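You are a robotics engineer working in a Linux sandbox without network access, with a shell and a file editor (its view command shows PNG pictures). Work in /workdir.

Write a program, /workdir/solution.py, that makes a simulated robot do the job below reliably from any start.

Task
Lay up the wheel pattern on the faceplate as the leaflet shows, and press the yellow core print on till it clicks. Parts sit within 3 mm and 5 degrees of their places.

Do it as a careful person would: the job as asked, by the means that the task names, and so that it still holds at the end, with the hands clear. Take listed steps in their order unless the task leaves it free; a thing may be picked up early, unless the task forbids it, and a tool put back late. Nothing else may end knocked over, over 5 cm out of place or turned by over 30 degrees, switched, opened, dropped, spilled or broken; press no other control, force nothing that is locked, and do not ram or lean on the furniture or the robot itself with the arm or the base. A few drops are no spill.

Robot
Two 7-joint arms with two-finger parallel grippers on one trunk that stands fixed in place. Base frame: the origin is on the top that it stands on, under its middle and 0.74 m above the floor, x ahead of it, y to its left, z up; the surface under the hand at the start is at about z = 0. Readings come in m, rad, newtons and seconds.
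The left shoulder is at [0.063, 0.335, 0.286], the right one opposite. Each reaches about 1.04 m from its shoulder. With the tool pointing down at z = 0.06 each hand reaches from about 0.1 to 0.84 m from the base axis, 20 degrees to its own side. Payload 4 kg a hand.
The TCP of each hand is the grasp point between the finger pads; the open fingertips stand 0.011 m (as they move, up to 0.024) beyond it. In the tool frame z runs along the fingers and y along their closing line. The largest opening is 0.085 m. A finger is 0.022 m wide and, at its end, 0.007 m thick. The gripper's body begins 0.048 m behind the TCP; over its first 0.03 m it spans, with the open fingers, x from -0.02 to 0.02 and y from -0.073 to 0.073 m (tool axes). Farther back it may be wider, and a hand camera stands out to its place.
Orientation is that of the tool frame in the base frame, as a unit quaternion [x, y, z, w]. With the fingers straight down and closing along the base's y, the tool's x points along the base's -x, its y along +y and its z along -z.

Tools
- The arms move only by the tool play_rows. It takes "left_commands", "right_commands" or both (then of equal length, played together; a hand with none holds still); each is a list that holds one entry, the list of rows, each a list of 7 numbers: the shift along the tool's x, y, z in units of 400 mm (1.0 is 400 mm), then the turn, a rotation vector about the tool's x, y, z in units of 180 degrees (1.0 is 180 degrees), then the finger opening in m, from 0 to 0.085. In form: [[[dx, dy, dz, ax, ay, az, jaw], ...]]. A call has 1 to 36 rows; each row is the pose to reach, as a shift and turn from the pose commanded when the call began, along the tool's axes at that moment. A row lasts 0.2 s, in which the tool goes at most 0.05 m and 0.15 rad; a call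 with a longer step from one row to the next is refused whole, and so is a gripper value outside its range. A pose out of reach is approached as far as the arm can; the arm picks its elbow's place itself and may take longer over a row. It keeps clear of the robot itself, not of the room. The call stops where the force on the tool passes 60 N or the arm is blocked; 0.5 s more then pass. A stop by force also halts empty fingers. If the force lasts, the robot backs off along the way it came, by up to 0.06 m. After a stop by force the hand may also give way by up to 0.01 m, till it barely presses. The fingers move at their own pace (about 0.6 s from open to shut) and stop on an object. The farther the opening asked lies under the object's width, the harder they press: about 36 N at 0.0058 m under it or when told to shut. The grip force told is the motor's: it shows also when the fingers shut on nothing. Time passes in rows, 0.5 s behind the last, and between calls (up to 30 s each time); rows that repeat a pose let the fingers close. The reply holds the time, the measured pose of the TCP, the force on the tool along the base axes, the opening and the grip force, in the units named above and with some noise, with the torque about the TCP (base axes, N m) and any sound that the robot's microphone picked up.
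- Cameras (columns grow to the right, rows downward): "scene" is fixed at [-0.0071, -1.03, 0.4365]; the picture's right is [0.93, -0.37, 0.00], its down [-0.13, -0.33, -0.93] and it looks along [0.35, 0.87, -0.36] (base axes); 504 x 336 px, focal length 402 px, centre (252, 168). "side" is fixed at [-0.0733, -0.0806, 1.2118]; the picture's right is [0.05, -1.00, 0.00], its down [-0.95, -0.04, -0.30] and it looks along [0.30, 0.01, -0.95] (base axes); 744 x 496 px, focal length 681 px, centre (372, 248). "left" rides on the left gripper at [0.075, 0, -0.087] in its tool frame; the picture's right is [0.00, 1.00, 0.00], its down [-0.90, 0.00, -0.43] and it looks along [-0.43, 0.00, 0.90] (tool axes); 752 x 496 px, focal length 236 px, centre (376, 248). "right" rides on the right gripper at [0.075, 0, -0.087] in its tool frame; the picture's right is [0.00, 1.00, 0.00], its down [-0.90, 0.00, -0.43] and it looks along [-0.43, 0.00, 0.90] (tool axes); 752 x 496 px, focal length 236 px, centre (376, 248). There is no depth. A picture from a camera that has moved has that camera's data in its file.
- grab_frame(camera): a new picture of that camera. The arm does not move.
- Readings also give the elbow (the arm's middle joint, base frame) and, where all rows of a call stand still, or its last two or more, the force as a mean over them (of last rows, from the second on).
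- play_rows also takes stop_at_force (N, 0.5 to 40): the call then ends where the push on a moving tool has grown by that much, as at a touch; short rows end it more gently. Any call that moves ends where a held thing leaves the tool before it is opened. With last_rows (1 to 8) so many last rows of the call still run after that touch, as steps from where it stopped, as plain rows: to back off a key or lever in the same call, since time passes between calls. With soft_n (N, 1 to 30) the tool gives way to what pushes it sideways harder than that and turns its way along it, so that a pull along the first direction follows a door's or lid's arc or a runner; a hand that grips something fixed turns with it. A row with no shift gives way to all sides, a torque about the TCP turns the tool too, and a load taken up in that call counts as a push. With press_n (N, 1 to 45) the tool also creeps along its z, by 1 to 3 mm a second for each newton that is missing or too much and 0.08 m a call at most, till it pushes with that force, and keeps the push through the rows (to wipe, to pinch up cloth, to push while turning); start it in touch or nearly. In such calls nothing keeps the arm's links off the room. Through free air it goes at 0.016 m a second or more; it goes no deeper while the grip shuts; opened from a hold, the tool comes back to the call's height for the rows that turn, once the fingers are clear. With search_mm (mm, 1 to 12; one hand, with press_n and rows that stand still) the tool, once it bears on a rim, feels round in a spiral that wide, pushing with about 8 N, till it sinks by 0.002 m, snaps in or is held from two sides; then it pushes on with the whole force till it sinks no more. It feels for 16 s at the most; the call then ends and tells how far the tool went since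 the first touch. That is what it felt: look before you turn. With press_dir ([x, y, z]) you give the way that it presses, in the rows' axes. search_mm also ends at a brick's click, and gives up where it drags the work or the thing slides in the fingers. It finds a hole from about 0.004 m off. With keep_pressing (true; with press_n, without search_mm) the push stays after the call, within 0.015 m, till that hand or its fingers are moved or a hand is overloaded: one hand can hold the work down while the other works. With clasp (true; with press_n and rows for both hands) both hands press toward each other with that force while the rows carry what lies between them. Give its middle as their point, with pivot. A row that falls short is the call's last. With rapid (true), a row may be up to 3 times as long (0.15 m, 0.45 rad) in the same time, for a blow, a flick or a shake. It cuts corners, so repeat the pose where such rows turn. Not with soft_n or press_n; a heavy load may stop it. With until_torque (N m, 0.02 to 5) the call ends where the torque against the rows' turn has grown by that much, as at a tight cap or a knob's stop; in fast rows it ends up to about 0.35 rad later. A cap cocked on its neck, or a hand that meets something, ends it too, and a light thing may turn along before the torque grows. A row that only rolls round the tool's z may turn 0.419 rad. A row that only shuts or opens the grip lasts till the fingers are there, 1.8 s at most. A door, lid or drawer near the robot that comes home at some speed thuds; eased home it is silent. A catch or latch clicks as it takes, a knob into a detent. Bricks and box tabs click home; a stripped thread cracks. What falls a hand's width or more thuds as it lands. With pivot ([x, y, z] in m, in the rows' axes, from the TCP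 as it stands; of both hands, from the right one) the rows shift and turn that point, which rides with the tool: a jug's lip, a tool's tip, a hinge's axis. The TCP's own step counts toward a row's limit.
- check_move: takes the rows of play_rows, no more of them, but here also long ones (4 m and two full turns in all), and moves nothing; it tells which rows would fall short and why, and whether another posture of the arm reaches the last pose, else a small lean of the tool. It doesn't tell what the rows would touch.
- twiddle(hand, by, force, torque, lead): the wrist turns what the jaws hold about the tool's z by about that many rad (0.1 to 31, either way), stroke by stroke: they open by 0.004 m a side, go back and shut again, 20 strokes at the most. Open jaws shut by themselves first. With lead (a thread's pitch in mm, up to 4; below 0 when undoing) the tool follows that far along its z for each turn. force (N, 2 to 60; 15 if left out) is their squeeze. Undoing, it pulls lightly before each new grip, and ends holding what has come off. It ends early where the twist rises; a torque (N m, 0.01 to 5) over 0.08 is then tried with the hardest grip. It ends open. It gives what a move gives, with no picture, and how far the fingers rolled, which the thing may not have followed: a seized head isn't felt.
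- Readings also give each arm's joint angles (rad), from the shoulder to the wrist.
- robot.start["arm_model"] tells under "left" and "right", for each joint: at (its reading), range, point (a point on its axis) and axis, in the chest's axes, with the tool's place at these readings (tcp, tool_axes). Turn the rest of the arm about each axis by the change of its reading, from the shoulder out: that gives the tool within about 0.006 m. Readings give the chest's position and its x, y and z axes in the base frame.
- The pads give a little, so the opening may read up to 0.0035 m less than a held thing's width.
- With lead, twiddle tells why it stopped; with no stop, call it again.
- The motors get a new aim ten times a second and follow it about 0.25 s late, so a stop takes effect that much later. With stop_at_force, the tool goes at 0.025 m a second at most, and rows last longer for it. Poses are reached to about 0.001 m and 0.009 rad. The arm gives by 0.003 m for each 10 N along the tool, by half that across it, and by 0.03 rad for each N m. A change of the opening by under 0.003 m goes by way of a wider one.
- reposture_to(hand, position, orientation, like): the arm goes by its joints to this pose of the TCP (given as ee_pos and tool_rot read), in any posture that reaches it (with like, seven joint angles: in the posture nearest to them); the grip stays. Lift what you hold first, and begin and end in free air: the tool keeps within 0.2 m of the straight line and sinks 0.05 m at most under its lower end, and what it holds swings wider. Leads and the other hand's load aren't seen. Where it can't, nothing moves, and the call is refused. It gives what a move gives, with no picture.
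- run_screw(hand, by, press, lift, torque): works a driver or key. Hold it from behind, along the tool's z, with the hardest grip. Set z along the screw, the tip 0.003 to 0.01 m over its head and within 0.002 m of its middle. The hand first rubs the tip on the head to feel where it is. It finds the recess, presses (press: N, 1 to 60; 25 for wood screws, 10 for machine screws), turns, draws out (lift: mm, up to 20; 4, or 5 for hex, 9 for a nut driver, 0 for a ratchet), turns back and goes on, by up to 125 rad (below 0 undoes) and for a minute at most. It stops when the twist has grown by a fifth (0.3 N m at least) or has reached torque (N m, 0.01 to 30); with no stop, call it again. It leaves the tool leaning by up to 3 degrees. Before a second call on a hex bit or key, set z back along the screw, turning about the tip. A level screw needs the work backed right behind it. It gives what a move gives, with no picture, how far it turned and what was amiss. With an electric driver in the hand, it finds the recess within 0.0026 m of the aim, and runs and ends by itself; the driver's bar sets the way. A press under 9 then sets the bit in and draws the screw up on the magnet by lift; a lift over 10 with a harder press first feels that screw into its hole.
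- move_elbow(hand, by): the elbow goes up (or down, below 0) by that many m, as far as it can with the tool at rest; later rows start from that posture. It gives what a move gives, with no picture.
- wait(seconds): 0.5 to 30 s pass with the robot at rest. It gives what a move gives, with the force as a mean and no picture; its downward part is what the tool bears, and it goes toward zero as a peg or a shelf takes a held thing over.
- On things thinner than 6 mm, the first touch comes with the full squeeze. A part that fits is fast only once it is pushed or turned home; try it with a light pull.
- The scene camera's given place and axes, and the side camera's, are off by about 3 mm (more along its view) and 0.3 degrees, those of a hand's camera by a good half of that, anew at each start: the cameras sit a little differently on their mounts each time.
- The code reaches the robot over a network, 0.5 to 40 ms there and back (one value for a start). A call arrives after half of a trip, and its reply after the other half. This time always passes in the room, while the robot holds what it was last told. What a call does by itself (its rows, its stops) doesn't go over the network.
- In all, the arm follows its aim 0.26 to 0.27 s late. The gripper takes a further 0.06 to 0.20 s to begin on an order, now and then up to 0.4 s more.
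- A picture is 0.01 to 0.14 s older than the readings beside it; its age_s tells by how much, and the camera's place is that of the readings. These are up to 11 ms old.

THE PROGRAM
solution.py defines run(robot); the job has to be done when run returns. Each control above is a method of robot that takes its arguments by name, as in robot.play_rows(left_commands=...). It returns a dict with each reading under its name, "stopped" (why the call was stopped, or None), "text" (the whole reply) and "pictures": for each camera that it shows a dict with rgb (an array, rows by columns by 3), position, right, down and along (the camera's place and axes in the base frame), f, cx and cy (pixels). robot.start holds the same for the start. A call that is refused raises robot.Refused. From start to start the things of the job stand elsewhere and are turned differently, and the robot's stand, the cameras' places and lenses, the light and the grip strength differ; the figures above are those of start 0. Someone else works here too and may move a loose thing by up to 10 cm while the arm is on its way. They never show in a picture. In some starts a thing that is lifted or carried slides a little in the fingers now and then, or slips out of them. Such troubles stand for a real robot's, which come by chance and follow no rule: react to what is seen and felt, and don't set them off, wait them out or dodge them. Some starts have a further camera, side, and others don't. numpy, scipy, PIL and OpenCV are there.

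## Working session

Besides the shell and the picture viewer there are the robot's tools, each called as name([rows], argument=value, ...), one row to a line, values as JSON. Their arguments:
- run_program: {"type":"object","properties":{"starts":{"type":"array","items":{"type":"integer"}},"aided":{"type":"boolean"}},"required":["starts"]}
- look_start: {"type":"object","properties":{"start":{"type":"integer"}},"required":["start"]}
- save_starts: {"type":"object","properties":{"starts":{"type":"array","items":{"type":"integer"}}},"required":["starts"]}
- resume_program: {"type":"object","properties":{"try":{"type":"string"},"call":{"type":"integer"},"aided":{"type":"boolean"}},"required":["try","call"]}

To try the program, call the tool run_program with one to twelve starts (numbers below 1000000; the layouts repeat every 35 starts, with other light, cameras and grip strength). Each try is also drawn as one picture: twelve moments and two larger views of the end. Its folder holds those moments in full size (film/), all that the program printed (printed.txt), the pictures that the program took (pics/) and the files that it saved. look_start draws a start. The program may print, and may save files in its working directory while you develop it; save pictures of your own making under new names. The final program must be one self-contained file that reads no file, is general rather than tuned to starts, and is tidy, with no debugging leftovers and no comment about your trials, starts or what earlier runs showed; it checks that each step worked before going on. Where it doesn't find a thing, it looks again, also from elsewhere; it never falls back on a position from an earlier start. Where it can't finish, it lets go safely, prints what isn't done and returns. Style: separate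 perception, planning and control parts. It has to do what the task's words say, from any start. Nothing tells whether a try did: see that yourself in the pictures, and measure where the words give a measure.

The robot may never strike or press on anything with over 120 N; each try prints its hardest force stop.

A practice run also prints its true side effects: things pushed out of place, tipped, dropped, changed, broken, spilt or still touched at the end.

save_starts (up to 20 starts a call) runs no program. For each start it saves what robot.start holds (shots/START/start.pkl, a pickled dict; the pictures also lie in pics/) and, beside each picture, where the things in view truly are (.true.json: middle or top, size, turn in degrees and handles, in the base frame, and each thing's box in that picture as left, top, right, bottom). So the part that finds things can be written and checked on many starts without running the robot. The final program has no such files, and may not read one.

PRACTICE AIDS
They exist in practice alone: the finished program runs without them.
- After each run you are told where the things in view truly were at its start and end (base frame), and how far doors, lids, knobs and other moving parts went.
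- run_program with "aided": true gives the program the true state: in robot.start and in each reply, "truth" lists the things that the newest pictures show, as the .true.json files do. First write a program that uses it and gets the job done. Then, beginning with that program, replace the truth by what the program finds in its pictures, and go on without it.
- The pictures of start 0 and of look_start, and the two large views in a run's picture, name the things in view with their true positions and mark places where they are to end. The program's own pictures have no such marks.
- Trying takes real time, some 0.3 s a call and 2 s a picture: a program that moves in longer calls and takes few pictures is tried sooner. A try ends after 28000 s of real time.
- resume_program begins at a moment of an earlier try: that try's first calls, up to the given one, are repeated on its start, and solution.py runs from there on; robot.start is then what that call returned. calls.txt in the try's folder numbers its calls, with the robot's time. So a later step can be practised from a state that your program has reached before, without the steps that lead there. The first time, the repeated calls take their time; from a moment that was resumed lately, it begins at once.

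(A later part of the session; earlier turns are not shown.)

```bash
cd /workdir; cat dev/src/1_base.py
```

```text
"""Lay up the wheel pattern on the faceplate and press the core print on.

The order is the leaflet's: low hub, four notched pine segments, spoke cross in their notches,
four mahogany segments with their joints over the spokes, tall hub, core print.

The file has five parts: dimensions, perception, planning, control and the job itself.
Lengths are in metres and angles in radians. A pose is a 4 x 4 matrix in the base frame.
"""
import functools
import itertools
from collections import Counter
from dataclasses import dataclass, field, replace

import cv2
import numpy as np
from scipy.ndimage import gaussian_filter, gaussian_filter1d, map_coordinates, maximum_filter1d
from scipy.spatial.transform import Rotation

# ======================================================================================
# Frames and dimensions
# ======================================================================================

PI = np.pi
UP = np.array([0.0, 0.0, 1.0])


def turn(vector):
    """Rotation matrix of a rotation vector."""
    return cv2.Rodrigues(np.asarray(vector, float))[0]


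def turn_vector(rotation):
    return Rotation.from_matrix(rotation).as_rotvec()


def frame(position=(0, 0, 0), rotation=np.eye(3)):
    pose = np.eye(4)
    pose[:3, :3], pose[:3, 3] = rotation, position
    return pose


def level_frame(x, y, z, yaw=0.0):
    return frame((x, y, z), turn((0, 0, yaw)))


def inverse(pose):
    return frame(-pose[:3, :3].T @ pose[:3, 3], pose[:3, :3].T)


def place(pose, points):
    """Points given in the pose's own frame, in its parent frame."""
    return np.asarray(points) @ pose[:3, :3].T + pose[:3, 3]


def nudged(pose, step):
    """The pose shifted by step[:3] and turned about its origin by step[3:], in the parent's axes."""
    return frame(pose[:3, 3] + step[:3], turn(step[3:]) @ pose[:3, :3])


def difference(pose, reference):
    """The step that nudges the reference onto the pose."""
    return np.r_[pose[:3, 3] - reference[:3, 3], turn_vector(pose[:3, :3] @ reference[:3, :3].T)]


def raised(pose, height):
    """A pose, or a stack of poses, moved straight up."""
    return pose + height * np.outer((0, 0, 1, 0), (0, 0, 0, 1))


def wrap(angle):
    return (angle + PI) % (2 * PI) - PI


def yaw_of(pose):
    return np.arctan2(pose[1, 0], pose[0, 0])


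def tilt_of(pose):
    return np.arccos(np.clip(pose[2, 2], -1, 1))


def norm(vectors):
    return np.sqrt(np.einsum("...i,...i", vectors, vectors))


def arc(radius, angles, centre=(0.0, 0.0)):
    return np.stack([np.cos(angles), np.sin(angles)], -1) * radius + centre


def at_height(points, z):
    return np.concatenate([points, np.broadcast_to(z, points.shape[:-1])[..., None]], -1)


def circle(radius, centre=(0.0, 0.0), count=96):
    return arc(radius, np.linspace(0, 2 * PI, count, endpoint=False), centre)


def along_outline(outline, spacing, corner_gap=0.0):
    """Evenly spaced points on an anticlockwise outline, with their outward normals."""
    closed = np.vstack([outline, outline[:1]])
    run = np.r_[0, np.cumsum(norm(np.diff(closed, axis=0)))]
    count = max(int(run[-1] / spacing), 14)
    stations = (np.arange(count) + 0.5) * run[-1] / count

    def at(distance):
        return np.column_stack([np.interp(distance % run[-1], run, axis) for axis in closed.T])

    gap = max(corner_gap, 1e-4)
    points, behind, ahead = at(stations), at(stations - gap), at(stations + gap)
    tangents = (ahead - behind) / norm(ahead - behind)[:, None]
    smooth = norm(ahead - behind) > 1.97 * gap if corner_gap else np.full(count, True)
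    return points[smooth], np.column_stack([tangents[:, 1], -tangents[:, 0]])[smooth]


def prism_distance(sideways, upward):
    """Signed distance to a prism, from the signed distances to its wall and to its caps."""
    return np.hypot(np.maximum(sideways, 0), np.maximum(upward, 0)) + np.minimum(np.maximum(sideways, upward), 0)


class Shape:
    """An upright part. Its frame lies in its underside; a round part may narrow toward its top."""

    CELL, EXTENT = 0.0005, 0.13

    def __init__(self, outline, height, holes=(), top_outline=None, radii=None, blind=False):
        self.outline, self.height, self.holes, self.radii = outline, height, holes, radii
        self.blind = blind                                  # the holes open only in the underside
        self.reach = norm(outline).max()
        self.middle = np.r_[(outline.min(0) + outline.max(0)) / 2, height / 2]
        self.flip = frame((0, 0, height), turn((PI, 0, 0)))                 # turns it upside down in its place
        self.reversible = top_outline is None
        size = int(2 * self.EXTENT / self.CELL) + 1
        filled = np.zeros((size, size), np.uint8)
        cv2.fillPoly(filled, [np.int32(16 * (outline[:, ::-1] + self.EXTENT) / self.CELL)], 1, shift=4)
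        self._wall_distance = self.CELL * (cv2.distanceTransform(1 - filled, cv2.DIST_L2, 5)
                                           - cv2.distanceTransform(filled, cv2.DIST_L2, 5))
        top_outline = outline if top_outline is None else top_outline
        self.rims = self._rims(top_outline)
        self.corners = np.vstack([at_height(along_outline(outline, 0.007)[0], 0.0),
                                  at_height(along_outline(top_outline, 0.007)[0], height)])
        inner, normals = along_outline(top_outline, 0.006, 0.004)
        inner = inner - 0.004 * normals
        self.face = np.array([p for p in inner if all(norm(p - c) > r + 0.003 for c, r in holes)])

    def _rims(self, top_outline):
        """Points on the edges of both faces: place, wall normal, face normal (+-1), is a hole's."""
        rims = []
        for outline, z, face in ((top_outline, self.height, 1.0), (self.outline, 0.0, -1.0)):
            points, normals = along_outline(outline, 0.002 if self.radii else 0.003, 0.0015)
            rims.append((at_height(points, z), at_height(normals, 0.0), face, False))
            for centre, radius in () if self.blind and z else self.holes:
                normals = circle(1.0, count=20)
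                rims.append((at_height(centre + radius * normals, z), at_height(-normals, 0.0), face, True))
        return [np.concatenate([np.broadcast_to(rim[k], rim[0].shape if k < 2 else len(rim[0])) for rim in rims])
                for k in range(4)]

    def wall_distance(self, points):
        """Signed distance to the outline, for points in the part's frame."""
        near = np.clip(points[..., :2], -self.EXTENT, self.EXTENT)
        cells = np.rint((near + self.EXTENT) / self.CELL).astype(int)
        return self._wall_distance[cells[..., 0], cells[..., 1]] + norm(points[..., :2] - near)

    def distance(self, points):
        sideways = self.wall_distance(points)
        if self.radii:
            sideways = sideways + (self.radii[0] - self.radii[1]) * np.clip(points[..., 2] / self.height, 0, 1)
        return prism_distance(sideways, np.abs(points[..., 2] - self.height / 2) - self.height / 2)


PLATE_RADIUS, PLATE_TOP = 0.1175, 0.028
PIN_CIRCLE, PIN_RADIUS, PIN_TOP = 0.086, 0.004, PLATE_TOP + 0.044
POST_RADIUS, POST_TOP = 0.006, PLATE_TOP + 0.062            # the centre pin
PINS = [(p, PIN_RADIUS, PIN_TOP) for p in arc(PIN_CIRCLE, PI / 8 + PI / 4 * np.arange(8))]
PINS.append((np.zeros(2), POST_RADIUS, POST_TOP))
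RING_INNER, RING_OUTER, COURSE = 0.068, 0.104, 0.024
RING_CENTRE = np.array([-PIN_CIRCLE, 0.0])                  # in a segment's frame
LEAFLET_WIDTH, LEAFLET_HEIGHT, LEAFLET_RUN, LEAFLET_DEPTH = 0.42, 0.265, 0.155, 0.2
PLANKS_HEIGHT = 0.055


def segment_shape(notched):
    """A quarter ring whose frame is at the middle of its centre line, x pointing outward."""
    outer_end, inner_end = PI / 4 - 0.0007 / RING_OUTER, PI / 4 - 0.0007 / RING_INNER
    outer = arc(RING_OUTER, np.linspace(-outer_end, outer_end, 60), RING_CENTRE)
    inner = arc(RING_INNER, np.linspace(inner_end, -inner_end, 60), RING_CENTRE)
    top = None
    if notched:
        half = 0.0097
        mouth = np.sqrt(RING_INNER ** 2 - half ** 2)
        notch = np.array([(mouth, half), (0.0803, half), (0.0803, -half), (mouth, -half)]) + RING_CENTRE
        top = np.vstack([outer, inner[inner[:, 1] > half], notch, inner[inner[:, 1] < -half]])
    holes = [(centre, 0.0046) for centre in arc(PIN_CIRCLE, np.array([-PI / 8, PI / 8]), RING_CENTRE)]
    return Shape(np.vstack([outer, inner]), COURSE, holes, top)


def cross_shape():
    arm = np.array([(0.0198, -0.0086), (0.079, -0.0086), (0.079, 0.0086), (0.0198, 0.0086)])
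    outline = np.vstack([arm @ turn((0, 0, k * PI / 2))[:2, :2].T for k in range(4)])
    return Shape(outline, 0.012, [(np.zeros(2), 0.0067)])


def round_shape(foot_radius, top_radius, height, bore, blind=False):
    top = circle(top_radius) if top_radius < foot_radius else None
    return Shape(circle(foot_radius), height, [(np.zeros(2), bore)], top, (foot_radius, top_radius), blind)


BENCH, GREY, PINE, MAHOGANY, RED, YELLOW, OTHER, UNSEEN = range(8)      # colour classes


@dataclass(eq=False)
class Kind:
    name: str
    shape: Shape
    colour: int
    count: int
    level: float            # height of its underside over the faceplate, when laid
    symmetry: float         # the turn that leaves it the same; 0 for a round part
    seat_angles: tuple = (0.0,)


LOW_HUB = Kind("low hub", round_shape(0.0218, 0.0218, 0.012, 0.0063), RED, 1, 0.0, 0.0)
PINE_SEGMENT = Kind("pine segment", segment_shape(True), PINE, 4, 0.0, 2 * PI, (0, PI / 2, PI, -PI / 2))
CROSS = Kind("spoke cross", cross_shape(), GREY, 1, 0.012, PI / 2)
MAHOGANY_SEGMENT = Kind("mahogany segment", segment_shape(False), MAHOGANY, 4, COURSE, 2 * PI,
                        (PI / 4, 3 * PI / 4, -3 * PI / 4, -PI / 4))
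TALL_HUB = Kind("tall hub", round_shape(0.0218, 0.0218, 0.024, 0.0063), RED, 1, COURSE, 0.0)
CORE_PRINT = Kind("core print", round_shape(0.016, 0.014, 0.028, 0.0063, blind=True), YELLOW, 1, 2 * COURSE, 0.0)
LEAFLET_ORDER = (LOW_HUB, PINE_SEGMENT, CROSS, MAHOGANY_SEGMENT, TALL_HUB, CORE_PRINT)
SEGMENTS = (PINE_SEGMENT, MAHOGANY_SEGMENT)


@dataclass(eq=False)
class Part:
    kind: Kind
    pose: np.ndarray
    doubt: float = np.inf   # how much of the bench one pixel covered when it was seen

    @property
    def middle(self):
        return place(self.pose, self.kind.shape.middle)

    @property
    def flat(self):
        """Whether it lies flat on the bench."""
        return tilt_of(self.pose) < 0.01 and abs(self.pose[2, 3]) < 0.0005

    def distance(self, points):
        return self.kind.shape.distance(place(inverse(self.pose), points))

    def same_poses(self):
        """The poses in which the part would look as it does now."""
        shape, step = self.kind.shape, self.kind.symmetry or PI / 12
        ways_up = [self.pose] + [self.pose @ shape.flip] * bool(shape.reversible and tilt_of(self.pose) > PI / 4)
        return [pose @ level_frame(0, 0, 0, yaw) for pose in ways_up for yaw in np.arange(0, 2 * PI - 1e-6, step)]

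    def same_pose_nearest(self, reference):
        pose = min(self.same_poses(), key=lambda pose: norm(difference(pose, reference)[3:]))
        return pose if self.kind.symmetry else pose @ level_frame(0, 0, 0, yaw_of(inverse(pose) @ reference))

    def lies_at(self, pose):
        """Whether the part has this pose, as far as pictures can tell."""
        error = difference(self.same_pose_nearest(pose), pose)
        return norm(error[:2]) < 0.003 and abs(error[2]) < 0.0045 and norm(error[3:]) < 0.07


FULL_OPENING, FINGER_WIDTH = 0.085, 0.022
FINGERS_DOWN = np.diag([1.0, -1.0, -1.0])                   # the tool's x along the base's x
CAMERA_MOUNT = frame((0.075, 0.0, -0.0872), turn((0, -np.radians(25.5), 0)) @ turn((0, 0, PI / 2)))


def fingertip_reach(opening):
    """How far the fingertips stand beyond the TCP."""
    return np.interp(opening, (0, 0.02, 0.036, 0.05, 0.065, 0.085), (0.0242, 0.0242, 0.023, 0.0211, 0.0177, 0.011))


def tool_pose(position, yaw, lean=(0.0, 0.0)):
    """Fingers down, the camera's side toward yaw, then leaned about the tool's own x and y."""
    return frame(position, turn((0, 0, yaw)) @ FINGERS_DOWN @ turn((lean[0], lean[1], 0)))


def yaw_and_lean(pose):
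    """The inverse of tool_pose."""
    rotation = pose[:3, :3] @ FINGERS_DOWN
    yaw = np.arctan2(rotation[1, 0] - rotation[0, 1], rotation[0, 0] + rotation[1, 1])
    return yaw, turn_vector(FINGERS_DOWN @ turn((0, 0, -yaw)) @ pose[:3, :3])[:2]


@dataclass
class Scene:
    """What is known about the bench."""
    shoulders: dict
    plate: np.ndarray = None
    leaflet: np.ndarray = None                      # at the middle of its lower edge, x pointing behind it
    wall: float = None                              # x of the bench's far edge
    planks: list = field(default_factory=list)      # (pose, half length, half width)
    loose: list = field(default_factory=list)
    laid: list = field(default_factory=list)

    def still_to_lay(self, kind):
        return kind.count - sum(part.kind is kind for part in self.laid)

    def loose_of(self, kind):
        return [part for part in self.loose if part.kind is kind]

    def forget(self, part):
        self.loose = [other for other in self.loose if other is not part]

    def plate_distance(self, points):
        x, y, _ = np.moveaxis(place(inverse(self.plate), points), -1, 0)
        radius, bearing, z = np.hypot(x, y), np.arctan2(y, x) % (PI / 4) - PI / 8, points[..., 2]
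        to_pin = np.hypot(radius * np.cos(bearing) - PIN_CIRCLE, radius * np.sin(bearing))
        return np.minimum.reduce([prism_distance(radius - PLATE_RADIUS, z - PLATE_TOP),
                                  prism_distance(radius - POST_RADIUS, z - POST_TOP),
                                  prism_distance(to_pin - PIN_RADIUS, z - PIN_TOP)])

    def leaflet_distance(self, points):
        x, y, z = np.moveaxis(place(inverse(self.leaflet), points), -1, 0)
        before_card = (z * LEAFLET_RUN - x * LEAFLET_HEIGHT) / np.hypot(LEAFLET_RUN, LEAFLET_HEIGHT)
        profile = np.maximum.reduce([before_card, z - LEAFLET_HEIGHT, x - LEAFLET_DEPTH]) - 0.004
        return prism_distance(profile, np.abs(y) - LEAFLET_WIDTH / 2 - 0.004)

    def robot_distance(self, points):
        """Distance to the camera mast with its foot and to the arms' columns."""
        x, y, z = np.moveaxis(points, -1, 0)
        nearest = np.minimum.reduce([
            prism_distance(np.hypot(x, y) - 0.05, z - 0.1),
            prism_distance(np.maximum(np.abs(x + 0.02) - 0.095, np.abs(y) - 0.028), z - 0.112),
            np.hypot(x + 0.27 * np.maximum(z - 0.1, 0), y) - 0.025])
        for shoulder in self.shoulders.values():
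            radius = np.interp(z, (0.17, 0.24), (0.05, 0.072))
            nearest = np.minimum(nearest, norm(points[..., :2] - shoulder[:2]) - radius)
        return nearest

    def distance(self, points, ignore=()):
        """Distance from each point to the nearest thing on or behind the bench."""
        nearest = np.minimum.reduce([self.wall - points[..., 0], self.robot_distance(points),
                                     self.leaflet_distance(points)])
        low = points[..., 2] < POST_TOP + 0.06
        points = points[low]
        if len(points):
            gaps = [self.plate_distance(points)]
            for pose, length, width in self.planks:
                x, y, z = place(inverse(pose), points).T
                gaps.append(prism_distance(np.maximum(np.abs(x) - length, np.abs(y) - width), z - PLANKS_HEIGHT))
            gaps = np.min(gaps, 0)
            for part in self.loose + self.laid:
                close = norm(points - part.middle) < part.kind.shape.reach + 0.06
                if part not in ignore and close.any():
                    gaps[close] = np.minimum(gaps[close], part.distance(points[close]))
            nearest[low] = np.minimum(nearest[low], gaps)
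        return nearest
```

```bash
cd /workdir; sed -n 1,330p dev/src/2_perception.py
```

```text
# ======================================================================================
# Perception
# ======================================================================================

WORK_AREA = np.array([(-0.12, -1.0), (0.9, 1.0)])           # the part of the bench plane that is searched


class Eye:
    """A hand camera: its mount, its colour cast, and where its own arm finds the faceplate."""

    def __init__(self):
        self.mount = CAMERA_MOUNT
        self.bench_tint = None
        self.plate = None


class View:
    """A picture from a hand camera, with the tool's pose and the colour class of each pixel."""

    def __init__(self, picture, eye, opening):
        self.eye, self.focal = eye, picture["f"]
        self.centre = np.array([picture["cx"], picture["cy"]]) - 0.5
        self.rgb = np.asarray(picture["rgb"], np.float32)
        left, _, right = np.linalg.svd(np.column_stack([picture[axis] for axis in ("right", "down", "along")]))
        self.tool = frame(picture["position"], left @ right) @ inverse(CAMERA_MOUNT)
        self.gripper = self._gripper_mask(opening)
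        logs = np.log(cv2.GaussianBlur(self.rgb, (0, 0), 0.8) + 4)
        tint = logs[..., :2] - logs[..., 1:]
        if eye.bench_tint is None:
            eye.bench_tint = self._bench_tint(tint)
        self.classes = self._classify(tint - eye.bench_tint)
        brightness = logs.mean(2)
        self.pale = brightness > np.median(np.r_[brightness[self.classes == BENCH], 0]) + 0.3

    @property
    def camera(self):
        return self.tool @ self.eye.mount

    @property
    def position(self):
        return self.camera[:3, 3]

    def project(self, points):
        local = place(inverse(self.camera), points)
        return self.centre + self.focal * local[..., :2] / np.maximum(local[..., 2:], 1e-3)

    def pixel_size(self, point):
        return norm(point - self.position) / self.focal

    def sample(self, image, pixels, outside):
        """The image's values at the nearest pixels."""
        u, v = np.moveaxis(np.rint(np.clip(pixels, -1, 9999)).astype(int), -1, 0)
        inside = (u >= 0) & (u < image.shape[1]) & (v >= 0) & (v < image.shape[0])
        return np.where(inside, image[np.where(inside, v, 0), np.where(inside, u, 0)], outside)

    def classes_at(self, points):
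        return self.sample(self.classes, self.project(points), UNSEEN)

    def silhouette(self, hulls, parts=()):
        """Mask of the pixels that these parts and the convex hulls of these point sets cover."""
        slices = [place(part.pose, at_height(part.kind.shape.outline, z))
                  for part in parts for z in np.linspace(0, part.kind.shape.height, 6)]
        mask = np.zeros(self.rgb.shape[:2], np.uint8)
        for k, points in enumerate([*slices, *hulls]):
            if (place(inverse(self.camera), points)[:, 2] > 0.005).all():
                pixels = np.int32(np.clip(self.project(points), -20000, 20000))
                cv2.fillPoly(mask, [pixels if k < len(slices) else cv2.convexHull(pixels)], 1)
        return mask

    def _gripper_mask(self, opening):
        half, tip = opening / 2, fingertip_reach(opening)
        finger = [(0.009, half, tip), (0.009, half + 0.007, tip), (0.011, half, tip - 0.04),
                  (0.009, half + 0.016, tip - 0.025)]
        inner_link = [(0.018, half + 0.002, tip - 0.042), (0.018, half + 0.012, tip - 0.042), (0.018, 0.008, -0.09)]
        outer_link = [(0.009, half + 0.002, tip - 0.036), (0.009, half + 0.028, tip - 0.036),
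                      (0.012, 0.05 + 0.22 * half, -0.048), (0.019, 0.068, -0.1), (0.019, 0.008, -0.09)]
        hulls = [[(sx * x, side * y, z) for x, y, z in corners for sx in (-1, 1)]
                 for corners in (finger, inner_link, outer_link) for side in (-1, 1)]
        hulls.append([(x, y, z) for x, z in ((-0.02, -0.048), (0.012, -0.048), (0.03, -0.09)) for y in (-0.03, 0.03)])
        margin = 19 if self.eye.mount is CAMERA_MOUNT else 7
        return cv2.dilate(self.silhouette([place(self.tool, hull) for hull in hulls]), np.ones((margin, margin)))

    def _bench_tint(self, tint):
        """The commonest tint in front of the robot is the bench top's."""
        spots = at_height(np.mgrid[0.1:0.6:0.005, -0.5:0.5:0.005].reshape(2, -1).T, 0.0)
        pixels = self.project(spots)
        pixels = pixels[self.sample(self.gripper, pixels, 1) == 0]
        tints = np.column_stack([self.sample(tint[..., k], pixels, 0) for k in (0, 1)])
        bluest = np.median(tints[tints.sum(1) < np.percentile(tints.sum(1), 40)], 0)
        return np.median(tints[norm(tints - bluest) < 0.07], 0)

    def _classify(self, tint):
        red, yellow = tint[..., 0] - 0.19, tint[..., 1] - 0.11            # as against a neutral grey
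        hue, strength = np.degrees(np.arctan2(yellow, red)), np.hypot(red, yellow)
        warm = (strength > 0.14) & (hue > -25) & (hue < 110)
        classes = np.select(
            [self.gripper > 0, warm & (hue < 13), warm & (hue < 42), warm & (yellow > 0.52) & (hue > 66), warm,
             norm(tint) < 0.105, strength <= 0.14],
            [UNSEEN, RED, MAHOGANY, YELLOW, PINE, BENCH, GREY], OTHER)
        return classes.astype(np.uint8)


class PlanMap:
    """A grid over the bench; rows run along x and columns along y."""

    def __init__(self, corners, cell):
        self.origin, self.cell = np.asarray(corners[0]), cell
        self.size = np.maximum(np.int32((corners[1] - self.origin) / cell), 1)

    def points(self, z):
        return at_height(self.spot(np.moveaxis(np.indices(self.size), 0, -1)), z)

    def spot(self, index):
        return self.origin + np.asarray(index) * self.cell

    def matches(self, seen, hit, anchors, stencils, yaws, judge):
        """Try stencils, sets of points in the sought thing's frame, at each anchor cell and yaw.

        For each stencil, judge gets the share of hits among its seen points and the share that is seen.
        Returns rows of score, x, y and yaw: the best for each anchor, the highest score first.
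        """
        border = int(max(norm(stencil).max() for stencil in stencils) / self.cell) + 2
        marks = np.pad(np.uint8(seen) + (hit & seen), border)
        strides, cells = np.array([marks.shape[1], 1]), np.argwhere(anchors)
        starts, scores = (cells + border) @ strides, []
        for yaw in yaws:
            shares = []
            for stencil in stencils:
                offsets = np.int32(np.rint(stencil @ turn((0, 0, -yaw))[:2, :2] / self.cell)) @ strides
                values = marks.take(offsets[:, None] + starts)
                count = (values > 0).sum(0)
                shares.append(((values > 1).sum(0) / np.maximum(count, 1), count / len(stencil)))
            scores.append(judge(*shares))
        rows = np.column_stack([np.max(scores, 0), self.spot(cells), np.asarray(yaws)[np.argmax(scores, 0)]])
        return rows[np.argsort(-rows[:, 0])]


# ---- fitting models to the edges in a picture

@dataclass
class Edges:
    """Model edge points matched to a picture: one linear equation for each."""
    points: np.ndarray
    gradients: np.ndarray       # pixels across the edge for each metre that the point moves
    misses: np.ndarray          # pixels from the model's edge to the picture's
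    expected: int               # how many edge points should have been visible

    @classmethod
    def joined(cls, several):
        return cls(*(np.concatenate([getattr(edges, name) for edges in several])
                     for name in ("points", "gradients", "misses")), sum(edges.expected for edges in several))

    def jacobian(self, pivot):
        return np.hstack([self.gradients, np.cross(self.points - pivot, self.gradients)])

    def weights(self, scale):
        return 1 / (1 + (self.misses / scale) ** 2)

    @property
    def support(self):
        """The share of the visible model edges that the picture confirms."""
        return np.sum(np.abs(self.misses) < 1.0) / max(self.expected, 12)


def match_edges(view, points, tangents, reach):
    """Seek the strongest colour step within reach pixels across each projected model edge."""
    pixels = view.project(points)
    across = (view.project(points + 1e-4 * tangents) - pixels)[:, ::-1] * (1, -1)
    across /= np.maximum(norm(across), 1e-9)[:, None]
    ends = pixels[:, None] + across[:, None] * np.array([-2.5, 0, 2.5])[:, None]
    free = (view.sample(view.gripper, ends, 1) == 0).all(1)
    points, pixels, across = points[free], pixels[free], across[free]
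    offsets = np.arange(-reach - 1.5, reach + 1.6, 0.5)
    u, v = np.moveaxis(pixels[:, None] + across[:, None] * offsets[:, None], -1, 0)
    profiles = np.stack([map_coordinates(view.rgb[..., k], (v, u), order=1, mode="nearest") for k in range(3)], -1)
    steps = 2 * norm(gaussian_filter1d(profiles, 1.3, axis=1, order=1, mode="nearest"))
    before, here, after = steps[:, 2:-4], steps[:, 3:-3], steps[:, 4:-2]
    offsets = offsets[3:-3]
    peaks = (here >= before) & (here > after) & (here > 3.5)
    merit = peaks * np.sqrt(here) * np.exp(-(offsets / (reach + 1.0)) ** 2)
    found = merit.max(1, initial=0) > 0
    pick = (np.flatnonzero(found), merit.argmax(1)[found])
    misses = offsets[pick[1]] + 0.25 * (before - after)[pick] / (before - 2 * here + after)[pick]
    points, across = points[found], across[found]
    gradients = np.column_stack([((view.project(points + 1e-4 * axis) - pixels[found]) * across).sum(1)
                                 for axis in np.eye(3)]) / 1e-4
    return Edges(points, gradients, misses, len(pixels))


def hidden(points, viewpoint, distance, depth=0.09):
    """Which points a solid, given by its distance function, hides from the viewpoint."""
    sight = (viewpoint - points) / norm(viewpoint - points)[:, None]
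    steps = np.arange(0.002, depth, 0.003)[:, None, None]
    return (distance(points + steps * sight) < -0.0008).any(0)


def flanks(viewpoint, centre, radii, heights):
    """Points and tangents on the two lines where an upright round thing meets the background."""
    offset = viewpoint[:2] - centre
    slope = (radii[-1] - radii[0]) / (heights[-1] - heights[0])
    cosine = (radii[0] + slope * (viewpoint[2] - heights[0])) / max(norm(offset), 1e-9)
    if abs(cosine) > 0.7:
        return np.empty((0, 3)), np.empty((0, 3))
    sides = arc(1.0, np.arctan2(offset[1], offset[0]) + np.arccos(cosine) * np.array([-1, 1]))
    points = at_height(centre + sides[:, None] * np.asarray(radii)[:, None], np.asarray(heights))
    return points.reshape(-1, 3), np.repeat(at_height(sides * slope, 1.0), len(heights), 0)


def part_edges(view, part, blockers=()):
    """The edges of a part that this view should show, as points and tangents in the base frame."""
    shape = part.kind.shape
    viewpoint = place(inverse(part.pose), view.position)
    points, normals, faces, of_hole = shape.rims
    face_seen = faces * (viewpoint[2] - points[:, 2]) > 0
    facing = ((viewpoint - points) * normals).sum(1)
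    wall_pixels = view.focal * shape.height * facing / norm(viewpoint - points) ** 2
    distinct = np.where(face_seen, (wall_pixels < 0.4) | (wall_pixels > 3), wall_pixels > 3)
    keep = np.where(of_hole, face_seen, distinct)
    points, tangents = points[keep], np.cross(normals[keep], UP)
    if shape.radii:
        shares = np.linspace(0.2, 0.8, int(shape.height / 0.004))
        extra = flanks(viewpoint, np.zeros(2), np.interp(shares, (0, 1), shape.radii), shares * shape.height)
        points, tangents = np.vstack([points, extra[0]]), np.vstack([tangents, extra[1]])
        keep = np.full(len(points), True)
    else:
        keep = ~hidden(points, viewpoint, shape.distance, 0.06)
    points, tangents = place(part.pose, points), tangents @ part.pose[:3, :3].T
    for distance in blockers:
        keep &= ~hidden(points, view.position, distance)
    return points[keep], tangents[keep]


# How freely a fit may shift and turn a part
ON_BENCH = np.array([0.02, 0.02, 1e-5, 1e-5, 1e-5, 0.3])
ON_SEAT = np.array([0.002, 0.002, 0.003, 0.04, 0.04, 0.04])
IN_HAND = np.array([0.004, 0.001, 0.004, 0.02, 0.1, 0.05])  # in the tool's axes
ANYHOW = np.array([0.01, 0.01, 0.01, 0.3, 0.3, 0.3])


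def fit_part(views, part, freedom=ON_BENCH, blockers=(), reaches=(5, 4, 3, 2, 2), axes=np.eye(3)):
    """Move a part's model onto its edges. Returns the fitted part and how well the pictures support it.

    freedom holds the expected errors of the given pose, as shifts along and turns about the axes.
    """
    stiffness = np.kron(np.eye(2), axes) / freedom @ np.kron(np.eye(2), axes).T
    stiffness = stiffness.T @ stiffness
    fitted = Part(part.kind, part.pose, min(view.pixel_size(part.middle) for view in views))

    def edges_within(reach):
        return Edges.joined([match_edges(view, *part_edges(view, fitted, blockers), reach) for view in views])

    for reach in reaches:
        edges = edges_within(reach)
        jacobian, step = edges.jacobian(fitted.pose[:3, 3]), np.zeros(6)
        for _ in range(4):
            weighted = jacobian.T / (1 + ((edges.misses - jacobian @ step) / (reach / 4)) ** 2)
            step = np.linalg.solve(weighted @ jacobian + stiffness,
                                   weighted @ edges.misses - stiffness @ difference(fitted.pose, part.pose))
        fitted.pose = nudged(fitted.pose, step)
    return fitted, edges_within(2).support


def colour_share(view, part, blockers=()):
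    """The share of the part's visible face that has its colour, and the share of the face that is visible."""
    shape = part.kind.shape
    viewpoint = place(inverse(part.pose), view.position)
    level = np.interp(viewpoint[2] / norm(viewpoint), (-0.6, -0.4, 0.4, 0.6), (0.0, 0.5, 0.5, 1.0))
    points = place(part.pose, at_height(shape.face, level * shape.height))
    classes = view.classes_at(points)
    seen = classes != UNSEEN
    for distance in blockers:
        seen &= ~hidden(points, view.position, distance)
    alike, same = has_colour(classes[seen], part.kind.colour), classes[seen] == part.kind.colour
    return min(alike.sum(), 2 * same.sum()) / max(seen.sum(), 1), seen.mean()


def has_colour(classes, colour):
    """Gloss and shade make a colour pass for its neighbour."""
    alike = {RED: MAHOGANY, MAHOGANY: RED, YELLOW: PINE, PINE: YELLOW}.get(colour, colour)
    return (classes == colour) | (classes == alike)


# ---- the faceplate, the leaflet and what else stands on the bench

def find_wall(grid, bench):
    """The x of the bench's far edge."""
    rows = np.flatnonzero(bench.sum(1) > 0.25 / grid.cell)
    return grid.spot((rows.max(), 0))[0] if len(rows) else None


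def find_leaflet(grid, floor, wall):
    """The leaflet's lower edge: a straight border of its width between the bench and the grey card."""
    bench = (floor == BENCH).any(0)
    card = ~bench & (np.sum(floor == GREY, 0) > np.sum(np.isin(floor, (PINE, MAHOGANY, RED, YELLOW)), 0))
    anchors = card & (cv2.dilate(np.uint8(~card), np.ones((5, 5))) > 0)
    anchors &= np.abs(grid.points(0.0)[..., 0] - wall + LEAFLET_DEPTH + 0.1) < 0.2

    def strips(xs, ys):
        return np.array(list(itertools.product(xs, np.r_[ys, -ys])))

    half, inward = LEAFLET_WIDTH / 2, np.array([0.003, 0.008, 0.016])
    along = np.arange(0.01, half, 0.014)
    rows = grid.matches(
        (floor != UNSEEN).any(0), card, anchors,
        [strips(inward, along), strips(-inward, along), strips(inward, half - inward), strips(inward, half + inward)],
        np.radians(np.arange(-25, 26, 1.5)),
        lambda on, front, ends, beyond: (on[0] - front[0]) * (1 + ends[0] - beyond[0]) / 2 * (on[1] > 0.7))
    return level_frame(*rows[0, 1:3], 0.0, rows[0, 3]) if len(rows) and rows[0, 0] > 0.5 else None


def find_plate(grid, views):
    """The faceplate: a grey disc of its size."""
    top = np.array([view.classes_at(grid.points(PLATE_TOP)) for view in views])
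    grey = np.sum(top == GREY, 0) > 0.7 * np.sum(top != UNSEEN, 0)
    disc = np.vstack([circle(PLATE_RADIUS - depth, count=40) for depth in (0.003, 0.01, 0.05)])
    around = np.vstack([circle(PLATE_RADIUS + gap, count=40) for gap in (0.004, 0.012, 0.02)])
    rows = grid.matches((top != UNSEEN).any(0), grey, cv2.blur(np.float32(grey), (31, 31)) > 0.5, [disc, around], [0.0],
                        lambda on, off: (on[0] - off[0]) * (on[1] > 0.7))
    return level_frame(*rows[0, 1:3], PLATE_TOP) if len(rows) and rows[0, 0] > 0.6 else None


def find_planks(grid, floor, scene):
    """The stack of spare planks: patches of mahogany too wide and long to be segments."""
    wood = ~(floor == BENCH).any(0) & np.isin(floor, (MAHOGANY, RED)).any(0)
    wood &= (scene.leaflet_distance(grid.points(0.0)) > 0) & (grid.points(0.0)[..., 0] < scene.wall)
    wood = cv2.morphologyEx(np.uint8(wood), cv2.MORPH_OPEN, cv2.getStructuringElement(cv2.MORPH_ELLIPSE, (15, 15)))
    planks = []
    for contour in cv2.findContours(wood, cv2.RETR_EXTERNAL, cv2.CHAIN_APPROX_NONE)[0]:
        centre, sides, angle = cv2.minAreaRect(np.ascontiguousarray(contour[:, 0, ::-1]))
        if max(sides) * grid.cell > 0.17:
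```

```bash
cd /workdir; sed -n 331,630p dev/src/2_perception.py
```

```text
            planks.append((level_frame(*grid.spot(centre), 0.0, np.radians(angle)),
                           *(np.array(sides) * grid.cell / 2 + 0.004)))
    return planks


def find_fixtures(views, scene):
    """Enter the bench's far edge, the leaflet, the faceplate and the planks. False if one is not seen."""
    grid = PlanMap(WORK_AREA, 0.004)
    floor = np.array([view.classes_at(grid.points(0.0)) for view in views])
    scene.wall = find_wall(grid, (floor == BENCH).any(0))
    if scene.wall is None:
        return False
    scene.leaflet, scene.plate = find_leaflet(grid, floor, scene.wall), find_plate(grid, views)
    if scene.leaflet is None or scene.plate is None:
        return False
    scene.planks = find_planks(grid, floor, scene)
    return True


def plate_edges(view, plate, with_pins=True):
    viewpoint = place(inverse(plate), view.position)
    rim = circle(1.0, count=120)
    edges = [(at_height(rim * PLATE_RADIUS, 0.0), np.cross(at_height(rim, 0.0), UP))]
    for centre, radius, top in PINS if with_pins else ():
        heights = np.linspace(0.004, top - PLATE_TOP - 0.008, 9)
        edges.append(flanks(viewpoint, centre, np.full(9, radius - 0.0002), heights))
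    points, tangents = (np.vstack(column) for column in zip(*edges))
    return place(plate, points), tangents @ plate[:3, :3].T


def calibrate(eye, views, plate):
    """Fit the faceplate's pose and the camera's mount to views from several sides. Returns the support."""
    free = [0, 1, 5]
    stiffness = np.diag(1 / np.array([0.05, 0.05, 0.5] + [0.002] * 3 + [0.003] * 3) ** 2) * 4

    def refine(plate, reach, with_pins):
        normal = stiffness.copy()
        pull = -stiffness @ np.r_[np.zeros(3), difference(eye.mount, CAMERA_MOUNT)]
        for view in views:
            edges = match_edges(view, *plate_edges(view, plate, with_pins), reach)
            by_mount = -edges.jacobian(view.position) @ np.kron(np.eye(2), view.tool[:3, :3])
            jacobian = np.hstack([edges.jacobian(plate[:3, 3])[:, free], by_mount])
            weighted = jacobian.T * edges.weights(reach / 4)
            normal, pull = normal + weighted @ jacobian, pull + weighted @ edges.misses
        step = np.linalg.solve(normal, pull)
        eye.mount = nudged(eye.mount, step[3:])
        return nudged(plate, np.array([step[0], step[1], 0, 0, 0, step[2]]))

    def support(plate):
        return np.mean([match_edges(view, *plate_edges(view, plate), 2).support for view in views])

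    for reach in (12, 9, 6, 4, 3):
        plate = refine(plate, reach, False)
    plate = max((level_frame(*plate[:3, 3], yaw) for yaw in np.radians(np.arange(-22, 23, 1.0))), key=support)
    for reach in (4, 3, 3, 2, 2, 2):
        plate = refine(plate, reach, True)
    eye.plate = plate
    return support(plate)


# ---- loose parts

def pin_hulls(scene):
    return [place(scene.plate, at_height(circle(radius + 0.002, centre, 8), np.array([0.0, top - PLATE_TOP] * 4)))
            for centre, radius, top in PINS]


def fixture_hulls(scene):
    """Convex point sets for the robot, faceplate, planks and leaflet, each with the part colours that it shows."""
    grey = [at_height(circle(0.052, shoulder[:2], 16), np.array([0.0, 0.2] * 8))
            for shoulder in scene.shoulders.values()]
    grey.append(at_height(circle(0.05, count=16), np.array([0.0, 0.1] * 8)))
    grey.append(np.array(list(itertools.product((-0.115, 0.075), (-0.028, 0.028), (0.08, 0.112)))))
    plate = [place(scene.plate, at_height(circle(PLATE_RADIUS + 0.002), np.array([0.0, -0.016] * 48)))]
    planks = [place(pose, list(itertools.product((-length, length), (-width, width), (0.0, 0.02))))
              for pose, length, width in scene.planks]
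    half, levels = LEAFLET_WIDTH / 2 + 0.005, np.linspace(0, LEAFLET_HEIGHT, 6)
    card = [place(scene.leaflet, [(z * LEAFLET_RUN / LEAFLET_HEIGHT - 0.005, y, z) for y in (-half, half) for z in zs])
            for zs in zip(levels, levels[1:])]
    groups = ((grey + pin_hulls(scene), [GREY]), (plate, []), (planks, [MAHOGANY, RED]),
              (card, [GREY, PINE, MAHOGANY, RED, YELLOW]))
    return [(hull, colours) for hulls, colours in groups for hull in hulls]


def open_bench(view, scene):
    """The view's colour classes, with the fixtures and what is laid on them marked as unseen."""
    covered = view.silhouette([hull for hull, _ in fixture_hulls(scene)], scene.laid)
    return np.where(covered > 0, UNSEEN, view.classes).astype(np.uint8)


def blockers_near(scene, part):
    """Distance functions of the things that may hide some of this part."""
    near = [other.distance for other in scene.loose + scene.laid
            if other is not part and 0.02 < norm(other.middle - part.middle) < 0.2]
    return near + [scene.plate_distance] * bool(norm(part.middle - scene.plate[:3, 3]) < 0.3)


def confirmed(view, part, support, blockers=()):
    """Whether a fitted part is really there."""
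    share, seen = colour_share(view, part, blockers)
    return support > 0.55 and share > 0.8 and seen > 0.45


def footprint_matches(view, classes, kind, area):
    """Poses at which a part of this kind, lying flat, explains the colours in an area of the bench."""
    shape = kind.shape
    grid = PlanMap(area, 0.0015 if shape.radii else 0.003)
    top, foot = (view.sample(classes, view.project(grid.points(z)), UNSEEN) for z in (shape.height, 0.0))
    hit = has_colour(top, kind.colour) & (has_colour(foot, kind.colour) | (foot == UNSEEN))
    if hit.sum() * grid.cell ** 2 < 0.35 * cv2.contourArea(np.float32(shape.outline)):
        return []
    border, normals = along_outline(shape.outline, 0.008 if shape.radii else 0.012)
    rows = grid.matches(top != UNSEEN, hit, cv2.blur(np.float32(hit), (int(0.024 / grid.cell) | 1,) * 2) > 0.45,
                        [border - 0.003 * normals, np.vstack([border + gap * normals for gap in (0.002, 0.006)])],
                        np.arange(0, kind.symmetry, PI / 30) if kind.symmetry else [0.0],
                        lambda inside, around: (inside[0] - around[0]) * np.minimum(inside[1] / 0.7, 1))
    rows, poses = rows[rows[:, 0] > 0.5], []
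    while len(rows):
        poses.append(level_frame(*rows[0, 1:3], 0.0, rows[0, 3]))
        rows = rows[Part(kind, poses[-1]).distance(at_height(rows[:, 1:3], shape.height / 2)) > 0.008]
    return poses


def colour_patches(view, classes, scene, colours):
    """Each colour with the bounding areas, on the bench plane, of its patches that could hold a part."""
    grid = PlanMap(np.clip(view.position[:2] + 1.7 * view.position[2] * np.array([[-1], [1]]), *WORK_AREA), 0.004)
    points = grid.points(0.012)
    near = (norm(points - view.position) < 1.9 * view.position[2]) & (points[..., 0] < scene.wall)
    plan = view.sample(classes, view.project(points), UNSEEN)
    for colour in colours:
        mask = cv2.morphologyEx(np.uint8(has_colour(plan, colour) & near), cv2.MORPH_OPEN, np.ones((2, 2)))
        count, labels, boxes, _ = cv2.connectedComponentsWithStats(mask)
        for label, (y, x, width, length, cells) in zip(range(1, count), boxes[1:]):
            if np.sum(plan[labels == label] == colour) * grid.cell ** 2 > 0.0003 and cells * grid.cell ** 2 < 0.06:
                yield colour, np.array([grid.spot((x, y)) - 0.035, grid.spot((x + length, y + width)) + 0.035])


def find_flat_parts(view, scene):
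    """The parts that lie flat on the bench in this view."""
    classes = open_bench(view, scene)
    kinds = [kind for kind in LEAFLET_ORDER if scene.still_to_lay(kind)]
    found = []
    for colour, area in colour_patches(view, classes, scene, {kind.colour for kind in kinds}):
        for kind in kinds:
            for pose in footprint_matches(view, classes, kind, area) if kind.colour == colour else ():
                blockers = blockers_near(scene, Part(kind, pose))
                part, support = fit_part([view], Part(kind, pose), blockers=blockers)
                if confirmed(view, part, support, blockers):
                    found.append((support, part))
    parts = []
    for _, part in sorted(found, key=lambda entry: -entry[0]):
        if not any(overlap(part, other) for other in parts):
            parts.append(part)
    return parts


def overlap(part, other):
    """Whether two parts would take up the same room."""
    if norm(part.middle - other.middle) > part.kind.shape.reach + other.kind.shape.reach:
        return False
    return any(np.mean(b.distance(place(a.pose, at_height(a.kind.shape.face, a.kind.shape.height / 2))) < 0.002) > 0.15
               for a, b in ((part, other), (other, part)))


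def update_loose_parts(view, scene):
    """Bring the list of loose parts up to date with what this view shows."""
    for part in scene.loose:
        share, seen = colour_share(view, part, blockers_near(scene, part))
        if seen > 0.5 and share < 0.4 and scene.leaflet_distance(np.linspace(part.middle, view.position, 30)).min() > 0:
            scene.forget(part)
    for part in find_flat_parts(view, scene):
        rivals = [other for other in scene.loose if overlap(part, other)]
        if not any(not other.flat or other.doubt < 0.8 * part.doubt and norm(other.middle - part.middle) < 0.012
                   for other in rivals):
            scene.loose = [other for other in scene.loose if other not in rivals] + [part]


def confirm_part(view, scene, part):
    """The loose part as a close view shows it now. None if it is not where it was."""
    part.doubt = np.inf
    update_loose_parts(view, scene)
    if part.flat:
        return next((other for other in scene.loose_of(part.kind)
                     if other is not part and norm(other.middle - part.middle) < 0.015), None)
    blockers = blockers_near(scene, part)
    share, seen = colour_share(view, part, blockers)
    return part if part in scene.loose and (seen < 0.2 or share > 0.7) else None


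def confirm_seat(view, kind, seat):
    """Whether the view shows a part of this kind lying on this seat."""
    part, support = fit_part([view], Part(kind, seat), ON_SEAT)
    return support > 0.65 and part.lies_at(seat)


# ---- a part that may lie any way up and on top of anything

def colour_evidence(view, scene, colour):
    """For each pixel, from -1 to 1, how it speaks for a part of this colour that is not yet known."""
    def covered(hulls, parts):
        return cv2.dilate(view.silhouette(hulls, parts), np.ones((5, 5))) > 0

    parts = scene.loose + scene.laid
    same = covered([hull for hull, colours in fixture_hulls(scene) if colour in colours],
                   [part for part in parts if part.kind.colour == colour])
    alike = covered([], [part for part in parts if has_colour(part.kind.colour, colour)])
    match = has_colour(view.classes, colour) & ~(view.pale & (colour == GREY))
    unexplained = match & ~same & ~(alike & (view.classes != colour))
    return np.select([view.classes == UNSEEN, unexplained, match, covered(pin_hulls(scene), parts)],
                     [0.0, 1.0, 0.4, -0.4], -1.0)


def unexplained_spots(view, scene, colour):
    """Places where the view shows this colour and nothing known accounts for it, the nearest first."""
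    classes = np.where(colour_evidence(view, scene, colour) == 1, view.classes, UNSEEN)
    spots = [np.r_[area.mean(0), 0.02] for _, area in colour_patches(view, classes, scene, [colour])]
    return sorted(spots, key=lambda spot: norm(spot - view.position))


def filling_poses(views, scene, kind, spot):
    """Poses near a spot in which a part of this kind fills the room that its colour marks in all views."""
    shape, cell, random = kind.shape, 0.003, np.random.default_rng(0)
    origin = np.r_[spot[:2] - shape.reach - 0.06, -cell]
    size = np.int32(np.array([2 * shape.reach + 0.12] * 2 + [0.14]) / cell)
    cells = origin + cell * np.indices(size).reshape(3, -1).T
    evidence = np.mean([view.sample(colour_evidence(view, scene, kind.colour), view.project(cells), 0.0)
                        for view in views], 0)
    evidence[(cells[:, 2] < 0) | (scene.distance(cells) < -0.001)] = -1.0
    evidence = gaussian_filter(evidence.reshape(size), 0.8)
    inside = np.vstack([at_height(shape.face, z) for z in (0.003, shape.height - 0.003)]) - shape.middle

    def filling(middles, rotations):
        points = middles[:, None] + inside @ rotations.as_matrix().transpose(0, 2, 1)
        return evidence[tuple(np.clip(np.int32((points - origin) / cell + 0.5), 0, size - 1).T)].mean(0)

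    count, tries = 72, 120
    spiral = np.arange(count) * PI * (3 - np.sqrt(5))
    if shape.radii:
        rotations = Rotation.from_euler("ZY", np.column_stack([spiral, np.arccos(np.linspace(1, -1, count))]))
    else:
        rotations = Rotation.from_euler("ZYX", np.column_stack([spiral, random.normal(0, 0.25, (count, 2))]))
    rotations = rotations[np.repeat(range(count), tries)]
    middles = (random.choice(cells[evidence.ravel() >= 0.7 * evidence.max()], count * tries)
               - rotations.apply(random.choice(inside, count * tries)))
    for spread in np.geomspace(0.008, 0.001, 12):
        best = np.repeat(tries * np.arange(count) + filling(middles, rotations).reshape(count, -1).argmax(1), tries)
        steps = random.normal(0, spread, (count * tries, 6))
        steps[::tries] = 0
        steps[:, 3:] *= 0 if shape.radii else 1 / shape.reach       # the room tells little of a round part's axis
        middles, rotations = middles[best] + steps[:, :3], Rotation.from_rotvec(steps[:, 3:]) * rotations[best]
    middles, rotations = middles[::tries], rotations[::tries]
    scores = filling(middles, rotations)
    return [frame(middles[k], rotations[k].as_matrix()) @ frame(-shape.middle)
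            for k in np.argsort(-scores) if scores[k] > max(0.15, scores.max() - 0.3)]


def stray_guesses(views, scene, colour, spot):
    """Parts of this colour, of all kinds that are still to be laid, in the poses that their colour suggests."""
    for kind in LEAFLET_ORDER:
        for pose in filling_poses(views, scene, kind, spot) if kind.colour == colour and scene.still_to_lay(kind) else ():
            yield Part(kind, pose)
            if not (kind.shape.reversible or kind.shape.radii):
                yield Part(kind, pose @ kind.shape.flip)


def find_stray_part(views, scene, colour, spot, guesses=()):
    """A part of this colour, not yet known, from close views of a spot. None if there is none."""
    best, best_support = None, 0.7
    for guess in itertools.chain(guesses, stray_guesses(views, scene, colour, spot)):
        blockers = blockers_near(scene, guess)
        part, support = fit_part(views, guess, ANYHOW, blockers, (6, 5, 4, 3, 2, 2))
        if (support > best_support and not any(overlap(part, other) for other in scene.loose + scene.laid)
                and np.mean([colour_share(view, part, blockers)[0] for view in views]) > 0.7):
            best, best_support = part, support
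        if best_support > 0.9:
            break
    if best is None:
        return None
    shape = best.kind.shape
    if shape.reversible and tilt_of(best.pose) > PI / 2:
        best.pose = best.pose @ shape.flip
    if tilt_of(best.pose) < 0.05 and abs(best.middle[2] - shape.middle[2]) < 0.003:
        return fit_part(views, Part(best.kind, level_frame(*best.pose[:2, 3], 0.0, yaw_of(best.pose))))[0]
    return best


# ---- the part in the hand

def find_held_part(view, load):
    """The held part with its pose in the tool frame, sought around where it was last. None if it is not made out."""
    best = (0.0, None)
    slides = np.array(list(itertools.product((0, -1, 1, -2, 2), (0, 1, -1, 2), (0, -1, 1, -2, 2))))
    for along, down, pitch in sorted(slides, key=norm):
        guess = view.tool @ nudged(load.pose, np.array([0.005 * along, 0, 0.004 * down, 0, 0.15 * pitch, 0]))
        part, support = fit_part([view], Part(load.kind, guess), IN_HAND, (), (6, 4, 3, 2, 2), view.tool[:3, :3])
        if support > best[0] and colour_share(view, part)[0] > 0.7:
            best = (support, part)
        if best[0] > 0.9:
            break
    return Part(load.kind, inverse(view.tool) @ best[1].pose) if best[0] > 0.65 else None
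```

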